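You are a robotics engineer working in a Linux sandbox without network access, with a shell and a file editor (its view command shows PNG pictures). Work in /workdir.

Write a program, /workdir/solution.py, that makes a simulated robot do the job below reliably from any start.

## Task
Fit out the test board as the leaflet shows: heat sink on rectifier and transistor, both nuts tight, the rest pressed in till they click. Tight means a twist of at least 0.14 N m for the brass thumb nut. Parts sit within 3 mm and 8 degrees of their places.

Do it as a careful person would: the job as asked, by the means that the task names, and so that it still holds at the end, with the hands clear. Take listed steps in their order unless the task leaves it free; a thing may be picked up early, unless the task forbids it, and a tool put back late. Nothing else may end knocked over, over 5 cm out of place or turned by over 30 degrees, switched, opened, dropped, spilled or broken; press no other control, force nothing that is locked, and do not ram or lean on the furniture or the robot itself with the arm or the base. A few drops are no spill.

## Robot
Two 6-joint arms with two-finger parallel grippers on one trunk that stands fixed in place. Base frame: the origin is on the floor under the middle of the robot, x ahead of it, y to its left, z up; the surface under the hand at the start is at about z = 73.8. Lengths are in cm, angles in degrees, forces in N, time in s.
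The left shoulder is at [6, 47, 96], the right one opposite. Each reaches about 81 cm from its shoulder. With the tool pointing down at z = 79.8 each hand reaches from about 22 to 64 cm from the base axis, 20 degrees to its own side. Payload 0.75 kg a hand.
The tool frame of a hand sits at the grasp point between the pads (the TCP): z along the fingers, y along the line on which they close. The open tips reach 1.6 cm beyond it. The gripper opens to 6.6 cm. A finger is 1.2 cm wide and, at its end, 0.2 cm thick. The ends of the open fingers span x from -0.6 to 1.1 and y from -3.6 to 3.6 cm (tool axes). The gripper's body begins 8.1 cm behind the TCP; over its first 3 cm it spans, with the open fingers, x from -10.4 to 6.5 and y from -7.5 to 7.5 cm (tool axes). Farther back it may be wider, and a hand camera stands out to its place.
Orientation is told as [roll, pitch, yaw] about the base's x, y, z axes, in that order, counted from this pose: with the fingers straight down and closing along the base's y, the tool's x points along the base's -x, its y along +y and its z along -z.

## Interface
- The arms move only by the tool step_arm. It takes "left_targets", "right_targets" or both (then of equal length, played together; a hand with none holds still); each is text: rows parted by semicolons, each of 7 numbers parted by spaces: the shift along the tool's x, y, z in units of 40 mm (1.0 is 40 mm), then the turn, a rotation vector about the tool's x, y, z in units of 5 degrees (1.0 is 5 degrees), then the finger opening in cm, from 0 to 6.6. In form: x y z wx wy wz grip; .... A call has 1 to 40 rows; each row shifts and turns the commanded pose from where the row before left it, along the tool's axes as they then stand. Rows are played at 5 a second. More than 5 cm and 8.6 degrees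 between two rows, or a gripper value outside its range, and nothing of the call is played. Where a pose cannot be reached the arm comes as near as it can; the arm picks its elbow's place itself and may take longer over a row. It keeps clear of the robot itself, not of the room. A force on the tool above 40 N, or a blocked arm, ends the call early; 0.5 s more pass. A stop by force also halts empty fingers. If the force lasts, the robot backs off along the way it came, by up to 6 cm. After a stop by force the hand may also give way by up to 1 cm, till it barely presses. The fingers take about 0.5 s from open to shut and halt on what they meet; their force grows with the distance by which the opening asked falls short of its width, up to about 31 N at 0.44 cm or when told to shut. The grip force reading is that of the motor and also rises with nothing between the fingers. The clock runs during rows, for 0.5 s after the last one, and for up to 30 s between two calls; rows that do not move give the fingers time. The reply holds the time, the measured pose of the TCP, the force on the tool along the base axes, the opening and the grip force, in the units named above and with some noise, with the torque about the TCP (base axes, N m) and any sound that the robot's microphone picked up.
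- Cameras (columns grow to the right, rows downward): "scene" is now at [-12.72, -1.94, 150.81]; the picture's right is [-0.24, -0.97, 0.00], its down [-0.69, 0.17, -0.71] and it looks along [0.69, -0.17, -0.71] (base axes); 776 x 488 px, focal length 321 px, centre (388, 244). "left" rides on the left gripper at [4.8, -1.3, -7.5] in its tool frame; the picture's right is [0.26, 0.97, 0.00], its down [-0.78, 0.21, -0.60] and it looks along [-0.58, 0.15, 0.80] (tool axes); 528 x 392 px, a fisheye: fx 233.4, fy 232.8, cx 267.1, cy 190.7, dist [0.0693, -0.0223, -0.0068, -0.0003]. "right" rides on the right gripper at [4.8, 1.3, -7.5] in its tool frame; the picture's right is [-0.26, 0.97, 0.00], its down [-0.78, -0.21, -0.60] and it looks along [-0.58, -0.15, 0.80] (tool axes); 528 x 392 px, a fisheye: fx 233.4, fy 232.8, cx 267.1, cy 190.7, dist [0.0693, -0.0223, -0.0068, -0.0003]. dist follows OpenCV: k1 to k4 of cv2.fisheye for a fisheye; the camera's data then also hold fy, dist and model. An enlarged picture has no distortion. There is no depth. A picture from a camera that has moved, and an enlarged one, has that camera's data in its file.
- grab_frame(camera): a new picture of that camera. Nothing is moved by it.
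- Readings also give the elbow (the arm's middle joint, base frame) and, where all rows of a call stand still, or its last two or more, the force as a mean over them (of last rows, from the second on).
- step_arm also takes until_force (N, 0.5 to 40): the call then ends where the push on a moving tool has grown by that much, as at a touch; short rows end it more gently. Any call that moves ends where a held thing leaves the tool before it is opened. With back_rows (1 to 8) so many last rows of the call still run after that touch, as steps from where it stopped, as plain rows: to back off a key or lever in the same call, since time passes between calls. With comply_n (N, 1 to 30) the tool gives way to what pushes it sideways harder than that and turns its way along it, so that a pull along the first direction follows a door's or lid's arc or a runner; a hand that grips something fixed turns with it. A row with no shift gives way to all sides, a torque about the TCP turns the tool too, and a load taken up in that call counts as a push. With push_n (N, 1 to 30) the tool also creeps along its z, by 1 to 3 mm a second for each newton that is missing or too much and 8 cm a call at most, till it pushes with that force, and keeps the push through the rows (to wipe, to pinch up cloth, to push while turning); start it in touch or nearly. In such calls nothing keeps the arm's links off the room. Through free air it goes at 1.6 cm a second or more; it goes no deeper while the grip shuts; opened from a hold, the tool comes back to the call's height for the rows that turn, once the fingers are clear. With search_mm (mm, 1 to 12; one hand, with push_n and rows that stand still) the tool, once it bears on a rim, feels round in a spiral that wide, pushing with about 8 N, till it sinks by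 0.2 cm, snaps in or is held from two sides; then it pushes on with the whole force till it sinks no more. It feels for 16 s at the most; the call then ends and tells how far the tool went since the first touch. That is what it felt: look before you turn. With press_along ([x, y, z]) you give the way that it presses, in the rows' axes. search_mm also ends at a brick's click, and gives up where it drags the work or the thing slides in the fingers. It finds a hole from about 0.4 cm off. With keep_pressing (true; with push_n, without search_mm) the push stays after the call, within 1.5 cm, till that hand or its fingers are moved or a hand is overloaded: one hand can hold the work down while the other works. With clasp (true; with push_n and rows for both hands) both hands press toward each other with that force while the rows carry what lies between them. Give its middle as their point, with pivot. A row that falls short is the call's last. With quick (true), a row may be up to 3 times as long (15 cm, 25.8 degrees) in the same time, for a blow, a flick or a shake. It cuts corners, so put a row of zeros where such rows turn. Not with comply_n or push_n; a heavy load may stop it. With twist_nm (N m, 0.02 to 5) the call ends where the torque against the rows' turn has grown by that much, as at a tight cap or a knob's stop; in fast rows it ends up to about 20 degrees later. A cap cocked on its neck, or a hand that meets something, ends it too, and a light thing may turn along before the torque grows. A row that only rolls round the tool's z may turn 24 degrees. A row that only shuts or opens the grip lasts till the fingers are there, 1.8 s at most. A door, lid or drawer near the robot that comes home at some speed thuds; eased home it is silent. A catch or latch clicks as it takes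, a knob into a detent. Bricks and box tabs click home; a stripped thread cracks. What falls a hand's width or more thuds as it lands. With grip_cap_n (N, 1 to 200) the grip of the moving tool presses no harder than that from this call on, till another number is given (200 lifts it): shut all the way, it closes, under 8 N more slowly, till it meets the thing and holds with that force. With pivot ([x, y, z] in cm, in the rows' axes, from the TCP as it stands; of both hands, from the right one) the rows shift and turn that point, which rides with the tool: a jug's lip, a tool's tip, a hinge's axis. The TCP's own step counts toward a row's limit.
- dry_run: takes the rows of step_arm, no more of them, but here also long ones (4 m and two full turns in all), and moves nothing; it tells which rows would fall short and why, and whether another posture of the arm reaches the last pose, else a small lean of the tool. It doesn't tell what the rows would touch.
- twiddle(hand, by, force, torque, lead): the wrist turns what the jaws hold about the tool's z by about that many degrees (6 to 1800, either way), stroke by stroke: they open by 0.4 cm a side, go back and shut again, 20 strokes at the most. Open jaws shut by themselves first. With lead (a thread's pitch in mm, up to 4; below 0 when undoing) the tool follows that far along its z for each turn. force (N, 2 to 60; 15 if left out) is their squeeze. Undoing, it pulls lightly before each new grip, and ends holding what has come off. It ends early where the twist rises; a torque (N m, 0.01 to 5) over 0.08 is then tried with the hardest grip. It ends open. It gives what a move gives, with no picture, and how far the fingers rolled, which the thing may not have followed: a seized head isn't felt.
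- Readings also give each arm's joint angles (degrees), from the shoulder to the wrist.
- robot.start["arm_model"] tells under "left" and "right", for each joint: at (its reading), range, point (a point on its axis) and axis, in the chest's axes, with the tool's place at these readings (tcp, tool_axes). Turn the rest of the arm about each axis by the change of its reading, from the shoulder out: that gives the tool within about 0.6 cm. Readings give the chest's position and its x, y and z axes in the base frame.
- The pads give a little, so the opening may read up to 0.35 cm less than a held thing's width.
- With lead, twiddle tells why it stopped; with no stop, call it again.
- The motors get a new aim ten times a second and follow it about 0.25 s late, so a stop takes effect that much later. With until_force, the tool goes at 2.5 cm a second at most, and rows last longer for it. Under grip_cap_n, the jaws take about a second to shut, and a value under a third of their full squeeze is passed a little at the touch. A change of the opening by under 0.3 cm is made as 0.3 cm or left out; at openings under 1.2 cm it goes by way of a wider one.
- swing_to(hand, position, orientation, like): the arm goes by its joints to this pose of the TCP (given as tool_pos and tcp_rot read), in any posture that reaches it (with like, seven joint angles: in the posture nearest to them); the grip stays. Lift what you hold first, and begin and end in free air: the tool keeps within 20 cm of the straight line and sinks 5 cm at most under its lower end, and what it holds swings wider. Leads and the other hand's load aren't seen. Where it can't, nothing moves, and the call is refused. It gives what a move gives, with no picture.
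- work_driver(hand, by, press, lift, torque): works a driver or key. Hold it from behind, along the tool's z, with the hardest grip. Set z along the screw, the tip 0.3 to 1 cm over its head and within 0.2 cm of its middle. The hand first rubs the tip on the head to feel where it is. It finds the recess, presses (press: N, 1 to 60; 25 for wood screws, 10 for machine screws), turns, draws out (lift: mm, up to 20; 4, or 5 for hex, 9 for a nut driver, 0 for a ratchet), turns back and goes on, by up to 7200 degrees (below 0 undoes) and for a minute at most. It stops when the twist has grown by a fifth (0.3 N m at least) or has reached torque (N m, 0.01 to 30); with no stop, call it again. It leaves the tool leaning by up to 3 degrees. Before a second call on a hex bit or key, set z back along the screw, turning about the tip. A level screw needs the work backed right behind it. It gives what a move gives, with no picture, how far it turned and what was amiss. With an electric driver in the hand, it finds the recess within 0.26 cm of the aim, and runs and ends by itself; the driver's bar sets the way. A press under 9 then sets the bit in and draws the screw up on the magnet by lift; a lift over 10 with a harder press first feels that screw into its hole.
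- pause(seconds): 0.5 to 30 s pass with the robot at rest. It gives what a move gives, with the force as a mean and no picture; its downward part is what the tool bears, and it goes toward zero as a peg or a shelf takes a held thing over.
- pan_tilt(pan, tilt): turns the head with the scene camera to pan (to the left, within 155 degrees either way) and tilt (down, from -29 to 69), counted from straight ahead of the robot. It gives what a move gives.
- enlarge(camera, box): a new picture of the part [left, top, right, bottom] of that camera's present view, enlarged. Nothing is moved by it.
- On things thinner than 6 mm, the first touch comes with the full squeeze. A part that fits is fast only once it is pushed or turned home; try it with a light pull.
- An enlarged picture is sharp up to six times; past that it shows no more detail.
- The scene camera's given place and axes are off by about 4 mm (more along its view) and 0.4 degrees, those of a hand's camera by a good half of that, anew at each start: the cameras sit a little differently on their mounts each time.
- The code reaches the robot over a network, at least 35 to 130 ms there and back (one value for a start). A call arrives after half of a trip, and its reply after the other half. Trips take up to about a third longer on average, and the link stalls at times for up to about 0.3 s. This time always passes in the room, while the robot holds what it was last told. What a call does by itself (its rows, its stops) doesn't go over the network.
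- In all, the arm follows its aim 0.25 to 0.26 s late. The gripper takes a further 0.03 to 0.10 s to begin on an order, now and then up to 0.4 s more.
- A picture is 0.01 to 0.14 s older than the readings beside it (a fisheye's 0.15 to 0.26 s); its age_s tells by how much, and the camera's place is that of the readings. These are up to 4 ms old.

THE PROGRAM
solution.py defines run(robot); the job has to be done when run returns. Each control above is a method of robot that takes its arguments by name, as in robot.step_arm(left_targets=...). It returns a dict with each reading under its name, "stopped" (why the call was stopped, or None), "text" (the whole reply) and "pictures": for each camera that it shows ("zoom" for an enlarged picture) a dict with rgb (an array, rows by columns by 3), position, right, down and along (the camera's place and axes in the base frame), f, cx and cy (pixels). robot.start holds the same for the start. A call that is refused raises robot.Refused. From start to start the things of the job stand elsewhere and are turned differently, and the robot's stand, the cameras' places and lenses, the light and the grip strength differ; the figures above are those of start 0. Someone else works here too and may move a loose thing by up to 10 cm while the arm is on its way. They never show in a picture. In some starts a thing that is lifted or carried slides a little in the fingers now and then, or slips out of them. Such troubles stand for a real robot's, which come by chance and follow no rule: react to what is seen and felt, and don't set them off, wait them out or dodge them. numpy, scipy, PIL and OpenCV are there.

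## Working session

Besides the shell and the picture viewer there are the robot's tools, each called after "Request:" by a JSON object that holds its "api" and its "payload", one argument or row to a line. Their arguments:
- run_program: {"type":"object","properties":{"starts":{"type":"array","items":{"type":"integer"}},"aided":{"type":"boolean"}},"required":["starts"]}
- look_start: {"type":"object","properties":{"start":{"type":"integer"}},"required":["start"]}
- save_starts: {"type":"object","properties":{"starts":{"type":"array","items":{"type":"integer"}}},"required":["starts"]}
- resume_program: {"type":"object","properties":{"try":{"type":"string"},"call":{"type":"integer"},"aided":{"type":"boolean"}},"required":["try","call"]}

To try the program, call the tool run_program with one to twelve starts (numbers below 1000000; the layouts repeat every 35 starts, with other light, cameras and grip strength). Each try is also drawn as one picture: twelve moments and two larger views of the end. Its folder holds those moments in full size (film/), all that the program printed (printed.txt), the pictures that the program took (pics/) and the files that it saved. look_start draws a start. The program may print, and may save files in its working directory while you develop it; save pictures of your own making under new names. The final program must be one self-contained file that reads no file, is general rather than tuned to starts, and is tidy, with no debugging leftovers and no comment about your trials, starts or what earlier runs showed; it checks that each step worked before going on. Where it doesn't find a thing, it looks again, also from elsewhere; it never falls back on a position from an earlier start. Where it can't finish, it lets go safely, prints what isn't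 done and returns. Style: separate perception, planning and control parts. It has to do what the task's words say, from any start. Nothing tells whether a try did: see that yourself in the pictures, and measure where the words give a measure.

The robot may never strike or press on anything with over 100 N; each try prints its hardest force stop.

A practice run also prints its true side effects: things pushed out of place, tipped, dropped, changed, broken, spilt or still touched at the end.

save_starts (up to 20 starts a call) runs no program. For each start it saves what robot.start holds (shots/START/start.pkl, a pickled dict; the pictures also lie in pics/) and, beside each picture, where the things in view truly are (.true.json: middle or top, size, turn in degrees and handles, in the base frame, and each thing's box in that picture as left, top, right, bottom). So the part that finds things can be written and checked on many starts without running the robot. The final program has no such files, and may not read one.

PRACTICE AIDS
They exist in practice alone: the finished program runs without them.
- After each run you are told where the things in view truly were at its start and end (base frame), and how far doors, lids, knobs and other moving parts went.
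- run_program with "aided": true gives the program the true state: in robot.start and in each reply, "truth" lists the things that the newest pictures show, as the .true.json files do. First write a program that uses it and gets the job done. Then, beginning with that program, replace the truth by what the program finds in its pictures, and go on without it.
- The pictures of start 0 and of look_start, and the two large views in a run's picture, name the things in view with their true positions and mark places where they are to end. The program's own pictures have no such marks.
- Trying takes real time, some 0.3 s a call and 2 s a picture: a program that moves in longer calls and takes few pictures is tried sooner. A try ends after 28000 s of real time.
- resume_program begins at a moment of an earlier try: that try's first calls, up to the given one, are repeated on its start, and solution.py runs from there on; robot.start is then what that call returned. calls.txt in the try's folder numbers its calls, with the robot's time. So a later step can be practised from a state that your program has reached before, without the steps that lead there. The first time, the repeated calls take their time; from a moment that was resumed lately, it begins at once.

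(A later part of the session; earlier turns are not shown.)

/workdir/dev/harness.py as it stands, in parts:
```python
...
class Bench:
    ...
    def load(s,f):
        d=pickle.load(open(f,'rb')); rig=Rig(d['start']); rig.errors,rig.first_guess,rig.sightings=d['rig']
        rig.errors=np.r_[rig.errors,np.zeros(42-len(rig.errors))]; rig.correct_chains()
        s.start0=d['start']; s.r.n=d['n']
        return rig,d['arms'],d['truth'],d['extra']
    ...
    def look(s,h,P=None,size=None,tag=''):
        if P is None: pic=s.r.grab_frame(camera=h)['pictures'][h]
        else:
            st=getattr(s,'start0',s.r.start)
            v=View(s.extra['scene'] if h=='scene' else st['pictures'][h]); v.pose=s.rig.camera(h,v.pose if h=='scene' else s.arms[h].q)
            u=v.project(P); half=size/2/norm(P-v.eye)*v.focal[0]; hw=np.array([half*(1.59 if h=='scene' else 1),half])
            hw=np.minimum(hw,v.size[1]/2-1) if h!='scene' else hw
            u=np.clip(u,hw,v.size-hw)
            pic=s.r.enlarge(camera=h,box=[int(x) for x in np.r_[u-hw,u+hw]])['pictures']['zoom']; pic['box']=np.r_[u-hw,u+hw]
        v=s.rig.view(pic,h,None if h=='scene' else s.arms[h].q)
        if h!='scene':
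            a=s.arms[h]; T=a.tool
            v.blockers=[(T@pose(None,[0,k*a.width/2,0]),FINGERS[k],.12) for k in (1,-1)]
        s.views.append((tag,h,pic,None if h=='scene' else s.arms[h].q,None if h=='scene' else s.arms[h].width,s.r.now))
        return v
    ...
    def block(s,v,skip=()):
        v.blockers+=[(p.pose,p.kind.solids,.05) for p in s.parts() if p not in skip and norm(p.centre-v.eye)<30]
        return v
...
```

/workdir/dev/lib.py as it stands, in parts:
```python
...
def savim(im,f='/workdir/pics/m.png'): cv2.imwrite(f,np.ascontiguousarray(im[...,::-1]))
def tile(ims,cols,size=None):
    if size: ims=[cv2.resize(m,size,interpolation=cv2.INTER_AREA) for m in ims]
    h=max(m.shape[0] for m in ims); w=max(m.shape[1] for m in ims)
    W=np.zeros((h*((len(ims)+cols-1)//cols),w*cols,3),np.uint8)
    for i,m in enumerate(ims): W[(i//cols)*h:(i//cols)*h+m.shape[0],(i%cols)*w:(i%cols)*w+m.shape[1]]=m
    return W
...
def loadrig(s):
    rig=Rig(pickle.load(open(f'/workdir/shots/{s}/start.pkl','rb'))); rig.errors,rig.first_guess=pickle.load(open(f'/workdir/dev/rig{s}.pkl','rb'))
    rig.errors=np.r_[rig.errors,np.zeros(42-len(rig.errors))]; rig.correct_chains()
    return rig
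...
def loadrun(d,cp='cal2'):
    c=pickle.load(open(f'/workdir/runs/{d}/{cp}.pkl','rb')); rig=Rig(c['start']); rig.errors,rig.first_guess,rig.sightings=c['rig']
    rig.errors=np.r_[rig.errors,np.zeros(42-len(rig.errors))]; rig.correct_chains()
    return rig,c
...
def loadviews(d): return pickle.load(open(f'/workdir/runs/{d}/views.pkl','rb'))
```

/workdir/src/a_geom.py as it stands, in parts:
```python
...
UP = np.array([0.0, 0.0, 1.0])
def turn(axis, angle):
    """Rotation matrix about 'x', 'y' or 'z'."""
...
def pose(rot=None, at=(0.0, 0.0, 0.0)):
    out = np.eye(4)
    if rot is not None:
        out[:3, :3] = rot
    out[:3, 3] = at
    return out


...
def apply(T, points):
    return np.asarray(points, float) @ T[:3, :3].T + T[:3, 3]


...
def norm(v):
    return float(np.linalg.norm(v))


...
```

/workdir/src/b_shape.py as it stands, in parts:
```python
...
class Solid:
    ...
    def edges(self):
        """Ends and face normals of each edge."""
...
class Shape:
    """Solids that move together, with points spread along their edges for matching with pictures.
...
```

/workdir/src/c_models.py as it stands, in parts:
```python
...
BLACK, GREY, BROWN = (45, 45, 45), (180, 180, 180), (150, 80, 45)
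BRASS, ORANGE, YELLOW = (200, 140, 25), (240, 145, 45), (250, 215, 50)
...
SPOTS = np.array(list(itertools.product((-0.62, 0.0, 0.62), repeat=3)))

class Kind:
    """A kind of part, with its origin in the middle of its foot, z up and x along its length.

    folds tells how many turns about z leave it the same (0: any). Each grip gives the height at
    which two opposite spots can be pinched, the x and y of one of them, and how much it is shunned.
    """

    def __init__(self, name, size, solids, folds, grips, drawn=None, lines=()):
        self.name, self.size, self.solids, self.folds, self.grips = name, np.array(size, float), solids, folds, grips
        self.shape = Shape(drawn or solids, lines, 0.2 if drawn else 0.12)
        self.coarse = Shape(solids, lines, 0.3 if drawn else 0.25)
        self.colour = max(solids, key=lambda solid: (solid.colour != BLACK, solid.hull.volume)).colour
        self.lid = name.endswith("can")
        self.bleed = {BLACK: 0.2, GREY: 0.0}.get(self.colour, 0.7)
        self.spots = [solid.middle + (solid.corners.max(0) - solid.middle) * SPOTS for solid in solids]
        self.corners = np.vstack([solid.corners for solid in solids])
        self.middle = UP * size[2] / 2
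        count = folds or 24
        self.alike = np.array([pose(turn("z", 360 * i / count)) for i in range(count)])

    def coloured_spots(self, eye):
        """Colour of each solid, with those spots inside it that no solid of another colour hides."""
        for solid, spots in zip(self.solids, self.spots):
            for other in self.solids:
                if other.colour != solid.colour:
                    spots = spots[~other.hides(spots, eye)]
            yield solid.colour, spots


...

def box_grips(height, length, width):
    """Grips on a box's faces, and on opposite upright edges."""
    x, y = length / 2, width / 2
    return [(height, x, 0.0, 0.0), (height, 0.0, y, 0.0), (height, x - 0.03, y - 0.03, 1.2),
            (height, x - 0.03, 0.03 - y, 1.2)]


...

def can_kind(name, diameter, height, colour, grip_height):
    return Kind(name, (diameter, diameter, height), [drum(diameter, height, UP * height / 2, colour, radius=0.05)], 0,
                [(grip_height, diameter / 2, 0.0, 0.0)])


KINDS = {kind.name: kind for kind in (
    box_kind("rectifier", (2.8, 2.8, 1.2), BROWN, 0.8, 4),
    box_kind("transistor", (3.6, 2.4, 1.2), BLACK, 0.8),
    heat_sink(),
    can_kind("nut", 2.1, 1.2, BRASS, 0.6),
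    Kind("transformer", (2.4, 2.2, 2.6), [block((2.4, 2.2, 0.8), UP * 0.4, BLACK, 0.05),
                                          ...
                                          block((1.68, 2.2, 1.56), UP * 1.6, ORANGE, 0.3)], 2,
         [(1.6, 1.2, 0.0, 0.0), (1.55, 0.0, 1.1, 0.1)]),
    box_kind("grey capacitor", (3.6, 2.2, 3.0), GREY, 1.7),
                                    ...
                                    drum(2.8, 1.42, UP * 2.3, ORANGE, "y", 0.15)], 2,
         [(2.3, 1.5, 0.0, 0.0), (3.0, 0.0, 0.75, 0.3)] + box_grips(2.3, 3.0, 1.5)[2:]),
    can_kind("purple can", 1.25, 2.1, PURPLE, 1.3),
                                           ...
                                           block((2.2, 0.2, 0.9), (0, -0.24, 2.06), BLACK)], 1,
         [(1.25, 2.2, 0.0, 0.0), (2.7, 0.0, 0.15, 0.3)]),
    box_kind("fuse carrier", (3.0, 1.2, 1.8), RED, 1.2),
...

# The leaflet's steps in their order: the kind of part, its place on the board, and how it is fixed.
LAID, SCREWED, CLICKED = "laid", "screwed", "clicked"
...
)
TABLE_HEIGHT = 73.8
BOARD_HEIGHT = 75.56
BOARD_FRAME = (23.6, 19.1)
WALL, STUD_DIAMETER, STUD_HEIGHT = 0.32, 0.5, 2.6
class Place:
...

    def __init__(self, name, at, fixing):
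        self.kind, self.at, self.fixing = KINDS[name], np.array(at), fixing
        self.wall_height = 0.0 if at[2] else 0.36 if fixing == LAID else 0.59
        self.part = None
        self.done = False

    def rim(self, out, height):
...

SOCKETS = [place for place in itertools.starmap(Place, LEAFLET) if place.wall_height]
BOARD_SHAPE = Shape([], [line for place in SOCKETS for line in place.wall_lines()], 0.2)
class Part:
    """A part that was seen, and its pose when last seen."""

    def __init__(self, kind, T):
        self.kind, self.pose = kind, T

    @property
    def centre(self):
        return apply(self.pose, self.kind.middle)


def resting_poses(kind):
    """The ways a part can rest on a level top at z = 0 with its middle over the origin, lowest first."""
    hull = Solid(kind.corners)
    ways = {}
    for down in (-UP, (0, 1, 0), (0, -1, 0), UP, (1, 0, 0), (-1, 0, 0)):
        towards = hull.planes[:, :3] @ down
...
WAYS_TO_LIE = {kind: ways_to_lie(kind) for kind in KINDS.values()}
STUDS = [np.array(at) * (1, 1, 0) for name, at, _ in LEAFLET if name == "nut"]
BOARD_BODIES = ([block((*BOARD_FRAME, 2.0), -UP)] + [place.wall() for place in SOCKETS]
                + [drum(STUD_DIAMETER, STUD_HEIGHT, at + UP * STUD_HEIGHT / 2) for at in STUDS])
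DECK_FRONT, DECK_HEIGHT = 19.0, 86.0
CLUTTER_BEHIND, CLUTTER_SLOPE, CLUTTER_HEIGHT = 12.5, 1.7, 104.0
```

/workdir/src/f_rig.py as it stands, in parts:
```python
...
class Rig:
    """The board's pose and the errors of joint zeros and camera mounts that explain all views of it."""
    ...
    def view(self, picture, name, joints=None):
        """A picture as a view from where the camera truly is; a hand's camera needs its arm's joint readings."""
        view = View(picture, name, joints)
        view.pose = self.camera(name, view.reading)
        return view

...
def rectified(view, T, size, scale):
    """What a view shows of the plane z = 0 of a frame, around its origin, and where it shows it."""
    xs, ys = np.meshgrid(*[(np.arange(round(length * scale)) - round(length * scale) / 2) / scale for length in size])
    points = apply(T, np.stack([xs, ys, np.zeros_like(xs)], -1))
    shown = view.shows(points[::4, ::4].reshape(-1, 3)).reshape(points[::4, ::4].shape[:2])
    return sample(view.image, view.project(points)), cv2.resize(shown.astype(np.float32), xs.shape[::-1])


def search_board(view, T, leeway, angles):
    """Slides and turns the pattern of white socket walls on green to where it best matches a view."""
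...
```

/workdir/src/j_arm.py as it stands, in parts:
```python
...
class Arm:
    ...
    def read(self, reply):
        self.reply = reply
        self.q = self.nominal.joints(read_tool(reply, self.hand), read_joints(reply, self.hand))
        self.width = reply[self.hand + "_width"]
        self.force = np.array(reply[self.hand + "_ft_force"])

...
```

View /workdir/pics/leaf.png

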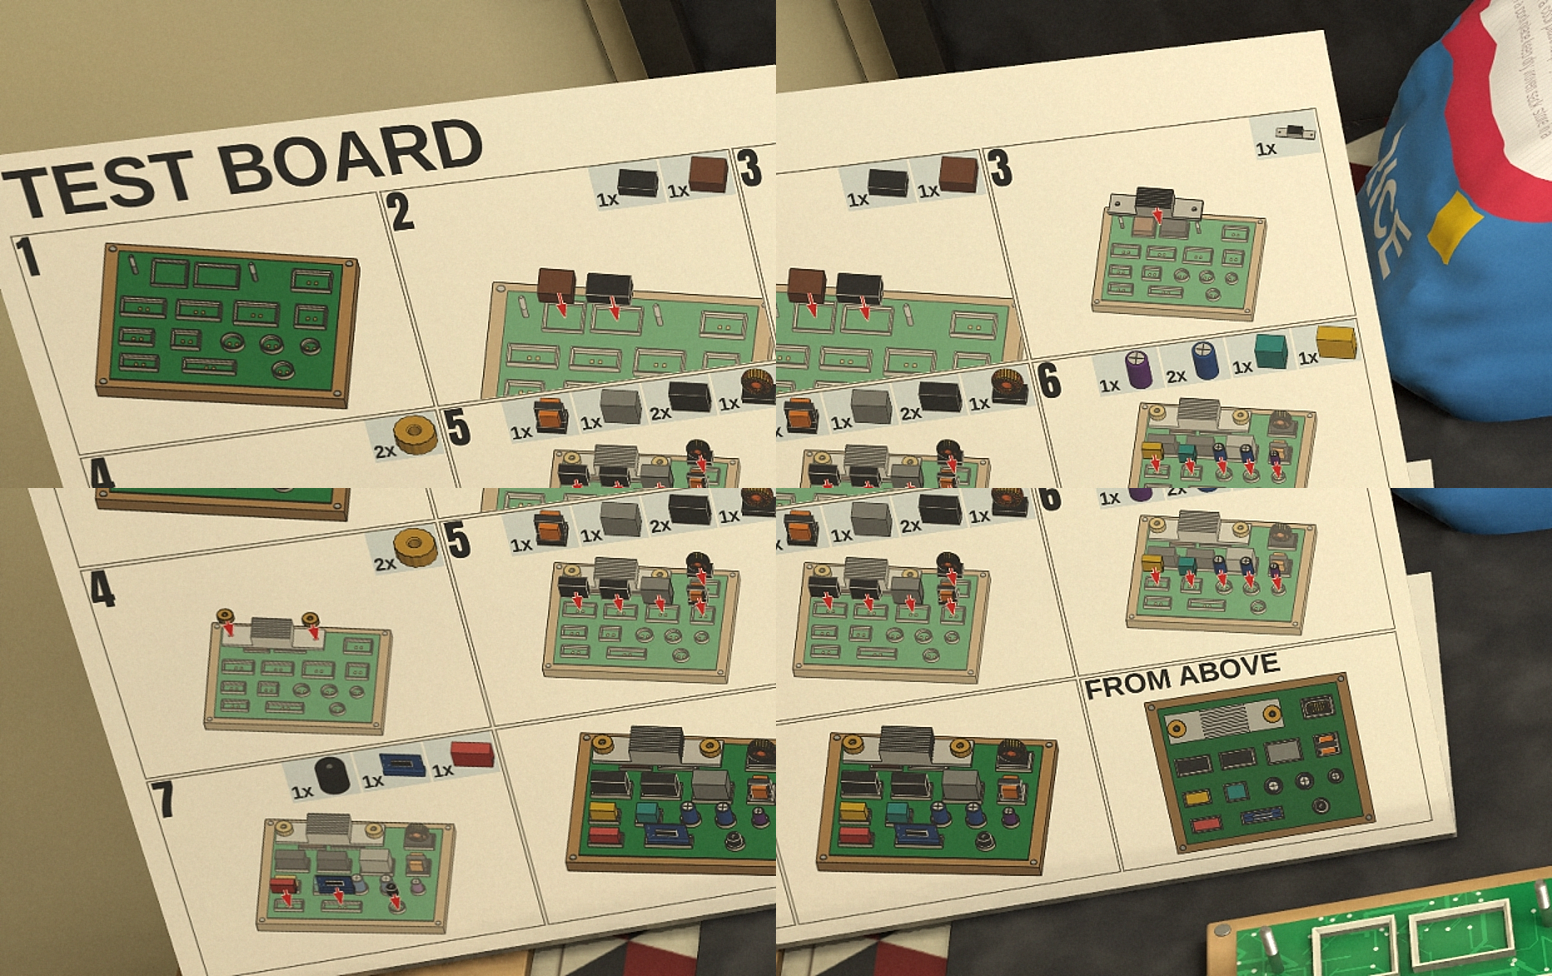

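```bash
cd /workdir; cat dev/f1.py; cat > dev/v1.py <<'E'
exec(open('/workdir/dev/lib.py').read())
V=loadviews('012_start14')
print([r[0] for r in V])
ims=[r[2]['rgb'] for r in V if r[0].startswith('part')]
savim(tile(ims[:24],6,(260,260)))
E
python3 dev/v1.py
```

```text
t0=__import__('time').time()
exec(open('/workdir/dev/lib.py').read())
import sys
np.set_printoptions(precision=2)
print('load',time.time()-t0,[sum(u for _,u in WAYS_TO_LIE[k]) for k in KINDS.values()])
out={}
for s in (eval(sys.argv[1]) if len(sys.argv)>1 else STARTS):
    rig,c=loadrun(f'012_start{s}'); V=[r for r in loadviews(f'012_start{s}') if r[0]=='survey']; B=rig.board; t0=time.time()
    def allowed(P):
        L=apply(inverse(B),np.c_[P,P[:,0]*0]); return (np.abs(L[:,:2])>np.array(BOARD_FRAME)/2).any(1)
    S=[]; views=[]
    for j,r in enumerate(V):
        v=mkview(rig,r); v.features=Features(v,B[:3,3]-[7,10,0]); views.append(v)
    for k in KINDS.values():
        for x in search_area(views,k,B[:2,3]+[-22,-52],B[:2,3]+[7,31],allowed,6): S.append((k.name,x.pose,x.merit,x.fit.support,x.fit.length))
    truth={}
    for r in V:
        for x in r[5]:
            if x['name'] in NAMES and not any(n==NAMES[x['name']] and norm(np.subtract(cc,x['centre']))<1 for n,cc in truth): truth[(NAMES[x['name']],tuple(x['centre']))]=x
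    out[s]=(S,truth); print(s,round(time.time()-t0,1),len(S))
pickle.dump(out,open('/workdir/dev/f1.pkl','wb'))
['board', 'board', 'board', 'board', 'board', 'board', 'board', 'board', 'board', 'board', 'board', 'board', 'board', 'board', 'board', 'board', 'survey', 'survey', 'survey', 'survey', 'hand survey', 'hand survey', 'part transistor', 'part heat sink', 'part black capacitor', 'part yellow capacitor', 'part blue can', 'part purple can', 'hand survey', 'hand survey', 'part choke', 'part black capacitor', 'part grey capacitor', 'part transformer', 'part relay', 'part blue can', 'part fuse carrier', 'part control card', 'part buzzer']
```

View /workdir/pics/m.png

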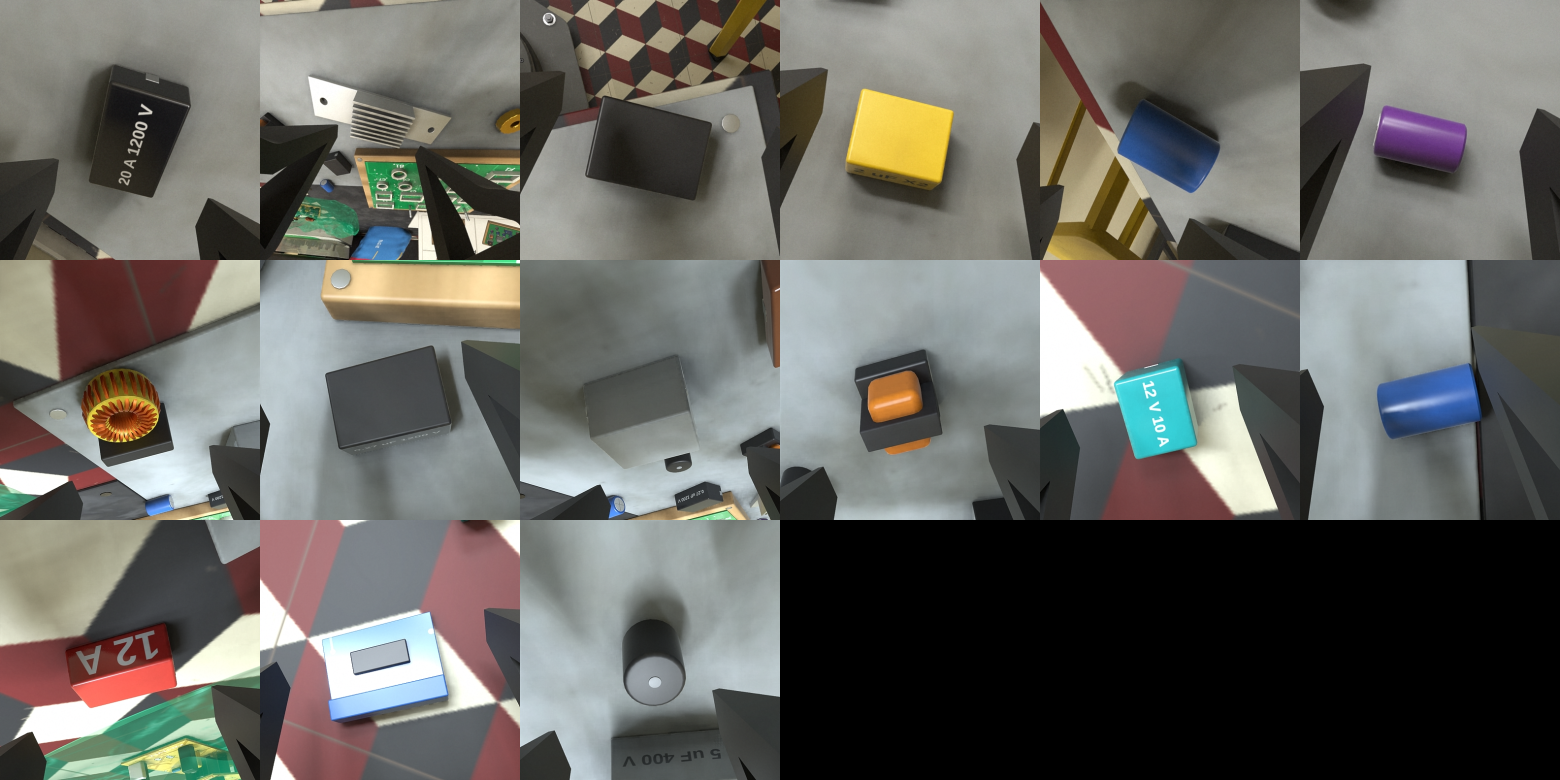

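```bash
cd /workdir; mkdir -p old; cp -r src old/src1; cp dev/harness.py old/
python3 - <<'E'
import re
p='src/c_models.py'; s=open(p).read()
a=s.index('class Kind:'); b=s.index('    def coloured_spots')
s=s[:a]+'''class Kind:
    """A kind of part, with its origin in the middle of its foot, z up and x along its length.

    folds tells how many turns about z leave it the same (0: any). Each grip gives the point midway
    between two spots that can be pinched, the x and y from there to one of them, and how much it is shunned.
    """

    def __init__(self, name, size, solids, folds, grips, drawn=None, lines=()):
        self.name, self.size, self.solids, self.folds, self.grips = name, np.array(size, float), solids, folds, grips
        self.shape = Shape(drawn or solids, lines, 0.2 if drawn else 0.12)
        self.coarse = Shape(solids, lines, 0.3 if drawn else 0.25)
        self.colour = max(solids, key=lambda solid: (solid.colour != BLACK, solid.hull.volume)).colour
        self.lid = name.endswith("can")
        self.marked = len(solids) == 1 and name != "nut"
        self.bleed = {BLACK: 0.2, GREY: 0.0}.get(self.colour, 0.7)
        self.spots = [solid.middle + (solid.corners.max(0) - solid.middle) * SPOTS for solid in solids]
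        self.corners = np.vstack([solid.corners for solid in solids])
        self.middle, self.span = UP * size[2] / 2, norm(size)
        count = folds or 24
        self.alike = np.array([pose(turn("z", 360 * i / count)) for i in range(count)])
        self.upended = pose(turn("x", 180), 2 * self.middle)

'''+s[b:]
a=s.index('def box_grips'); b=s.index('def can_kind')
s=s[:a]+'''def box_grips(height, length, width, cost=0.0):
    """Grips on a box's faces, and on opposite upright edges."""
    at, x, y = UP * height, length / 2, width / 2
    return [(at, x, 0.0, cost), (at, 0.0, y, cost), (at, x - 0.03, y - 0.03, cost + 1.2),
            (at, x - 0.03, 0.03 - y, cost + 1.2)]


def box_kind(name, size, colour, height, folds=2, more_grips=()):
    return Kind(name, size, [block(size, UP * size[2] / 2, colour, 0.08)], folds,
                box_grips(height, *size[:2]) + list(more_grips))


def flat_kind(name, size, colour, folds):
    """A low box that needs no push, so it may also be held high up and near one side."""
    x, y = size[0] / 2, size[1] / 2
    aside = [grip for k in (-1, 1) for grip in (((0, k * (y - 0.5), 0.95), x, 0.0, 0.6),
                                                ((k * (x - 0.5), 0, 0.95), 0.0, y, 0.6))]
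    return box_kind(name, size, colour, 0.8, folds, box_grips(1.05, *size[:2], 0.3) + aside)


'''+s[b:]
s=s.replace('[(grip_height, diameter / 2, 0.0, 0.0)])','[(UP * grip_height, diameter / 2, 0.0, 0.0)])')
s=s.replace('box_kind("rectifier", (2.8, 2.8, 1.2), BROWN, 0.8, 4)','flat_kind("rectifier", (2.8, 2.8, 1.2), BROWN, 4)')
s=s.replace('box_kind("transistor", (3.6, 2.4, 1.2), BLACK, 0.8)','flat_kind("transistor", (3.6, 2.4, 1.2), BLACK, 2)')
s=s.replace('can_kind("nut", 2.1, 1.2, BRASS, 0.6)','can_kind("nut", 2.1, 1.2, BRASS, 0.75)')
s=s.replace('[(1.6, 1.2, 0.0, 0.0), (1.55, 0.0, 1.1, 0.1)]','[(UP * 1.6, 1.2, 0.0, 0.0), (UP * 1.55, 0.0, 1.1, 0.1)]')
s=s.replace('[(2.3, 1.5, 0.0, 0.0), (3.0, 0.0, 0.75, 0.3)]','[(UP * 2.3, 1.5, 0.0, 0.0), (UP * 3.0, 0.0, 0.75, 0.3)]')
s=s.replace('[(1.25, 2.2, 0.0, 0.0), (2.7, 0.0, 0.15, 0.3)]','[(UP * 1.25, 2.2, 0.0, 0.0), (UP * 2.7, 0.0, 0.15, 0.3)]')
a=s.index("# The leaflet's steps"); b=s.index('TABLE_HEIGHT =')
s=s[:a]+'''# What the leaflet shows: the number of the step, the kind of part, its place on the board, and how it is fixed.
LAID, SCREWED, CLICKED = "laid", "screwed", "clicked"
LEAFLET = (
    (2, "rectifier", (-5.4, 6.0, 0.0), LAID),
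    (2, "transistor", (-1.0, 6.0, 0.0), LAID),
    (3, "heat sink", (-3.0, 6.0, 1.2), LAID),
    (4, "nut", (-8.6, 6.0, 1.6), SCREWED),
    (4, "nut", (2.6, 6.0, 1.6), SCREWED),
    (5, "choke", (8.0, 6.0, 0.0), CLICKED),
    (5, "transformer", (8.2, 1.2, 0.0), CLICKED),
    (5, "grey capacitor", (3.0, 1.2, 0.0), CLICKED),
    (5, "black capacitor", (-2.4, 1.2, 0.0), CLICKED),
    (5, "black capacitor", (-7.6, 1.2, 0.0), CLICKED),
    (6, "purple can", (8.4, -2.8, 0.0), CLICKED),
    (6, "blue can", (4.7, -2.8, 0.0), CLICKED),
    (6, "blue can", (1.0, -2.8, 0.0), CLICKED),
    (6, "relay", (-3.4, -2.8, 0.0), CLICKED),
    (6, "yellow capacitor", (-8.0, -2.8, 0.0), CLICKED),
    (7, "buzzer", (6.0, -6.2, 0.0), CLICKED),
    (7, "control card", (-1.0, -6.2, 0.0), CLICKED),
    (7, "fuse carrier", (-7.6, -6.2, 0.0), CLICKED),
)
'''+s[b:]
s=s.replace('''    def __init__(self, name, at, fixing):
        self.kind, self.at, self.fixing = KINDS[name], np.array(at), fixing
        self.wall_height = 0.0 if at[2] else 0.36 if fixing == LAID else 0.59
        self.part = None
        self.done = False
''','''    def __init__(self, step, name, at, fixing):
        self.step, self.kind, self.at, self.fixing = step, KINDS[name], np.array(at), fixing
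        self.pose = pose(None, at)
        self.wall_height = 0.0 if at[2] else 0.36 if fixing == LAID else 0.59
        self.entry = self.wall_height or STUD_HEIGHT - at[2]
''')
s=s.replace('SOCKETS = [place for place in itertools.starmap(Place, LEAFLET) if place.wall_height]','PLACES = list(itertools.starmap(Place, LEAFLET))\nSOCKETS = [place for place in PLACES if place.wall_height]')
s=s.replace('''    """A part that was seen, and its pose when last seen."""

    def __init__(self, kind, T):
        self.kind, self.pose = kind, T
''','''    """A part and its pose when last seen, with the close views of it there and how sure it is which end is its top."""

    def __init__(self, kind, T, sureness=0.0):
        self.kind, self.pose, self.sureness = kind, T, sureness
        self.views = []
        self.place = None
''')
s=s.replace('''        return apply(self.pose, self.kind.middle)


def resting''','''        return apply(self.pose, self.kind.middle)

    @property
    def corners(self):
        return apply(self.pose, self.kind.corners)


def resting''')
s=s.replace('STUDS = [np.array(at) * (1, 1, 0) for name, at, _ in LEAFLET if name == "nut"]','STUDS = [place.at * (1, 1, 0) for place in PLACES if place.fixing == SCREWED]')
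s=s.replace('DECK_FRONT, DECK_HEIGHT','''BOARD_POINTS = np.array([block((*BOARD_FRAME, 0.01)).corners[::2]])[0]
DECK_FRONT, DECK_HEIGHT''',1) if 0 else s
open(p,'w').write(s)
E
python3 - <<'E'
exec(open('/workdir/dev/lib.py').read())
rig,c=loadrun('012_start14'); print(rig.chains['left'].low,rig.chains['left'].high,rig.chains['right'].low,rig.chains['right'].high)
ims=[]
for s in range(20):
    st=pickle.load(open(f'/workdir/shots/{s}/start.pkl','rb')); rig=Rig(st); v=rig.view(st['pictures']['scene'],'scene')
    B=search_board(v,pose(turn('z',-90),[52,5,BOARD_HEIGHT]),(20,14),range(-9,10,3))
    T=pose(turn('z',-90),B[:3,3]+[-6,-10,-1.76]); im,_=rectified(v,T,(96,44),4); im=np.ascontiguousarray(im[::-1].astype(np.uint8))
    P=lambda x,y:(int((48-(y+10))*4),int((22-(x+6))*4))
    cv2.rectangle(im,P(-18.5,22),P(-2,-24),(0,255,255),1); cv2.rectangle(im,P(-22,31),P(7,-52),(255,0,255),1); cv2.putText(im,str(s),(3,14),0,.5,(255,255,0)); ims.append(im)
savim(tile(ims,4))
E
```

```text
[-175.         -104.           15.22259524 -150.            8.         -175.        ] [175.  70. 178. 150. 126. 175.] [-175.         -104.           15.22811247 -150.            8.         -175.        ] [175.  70. 178. 150. 126. 175.]
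```

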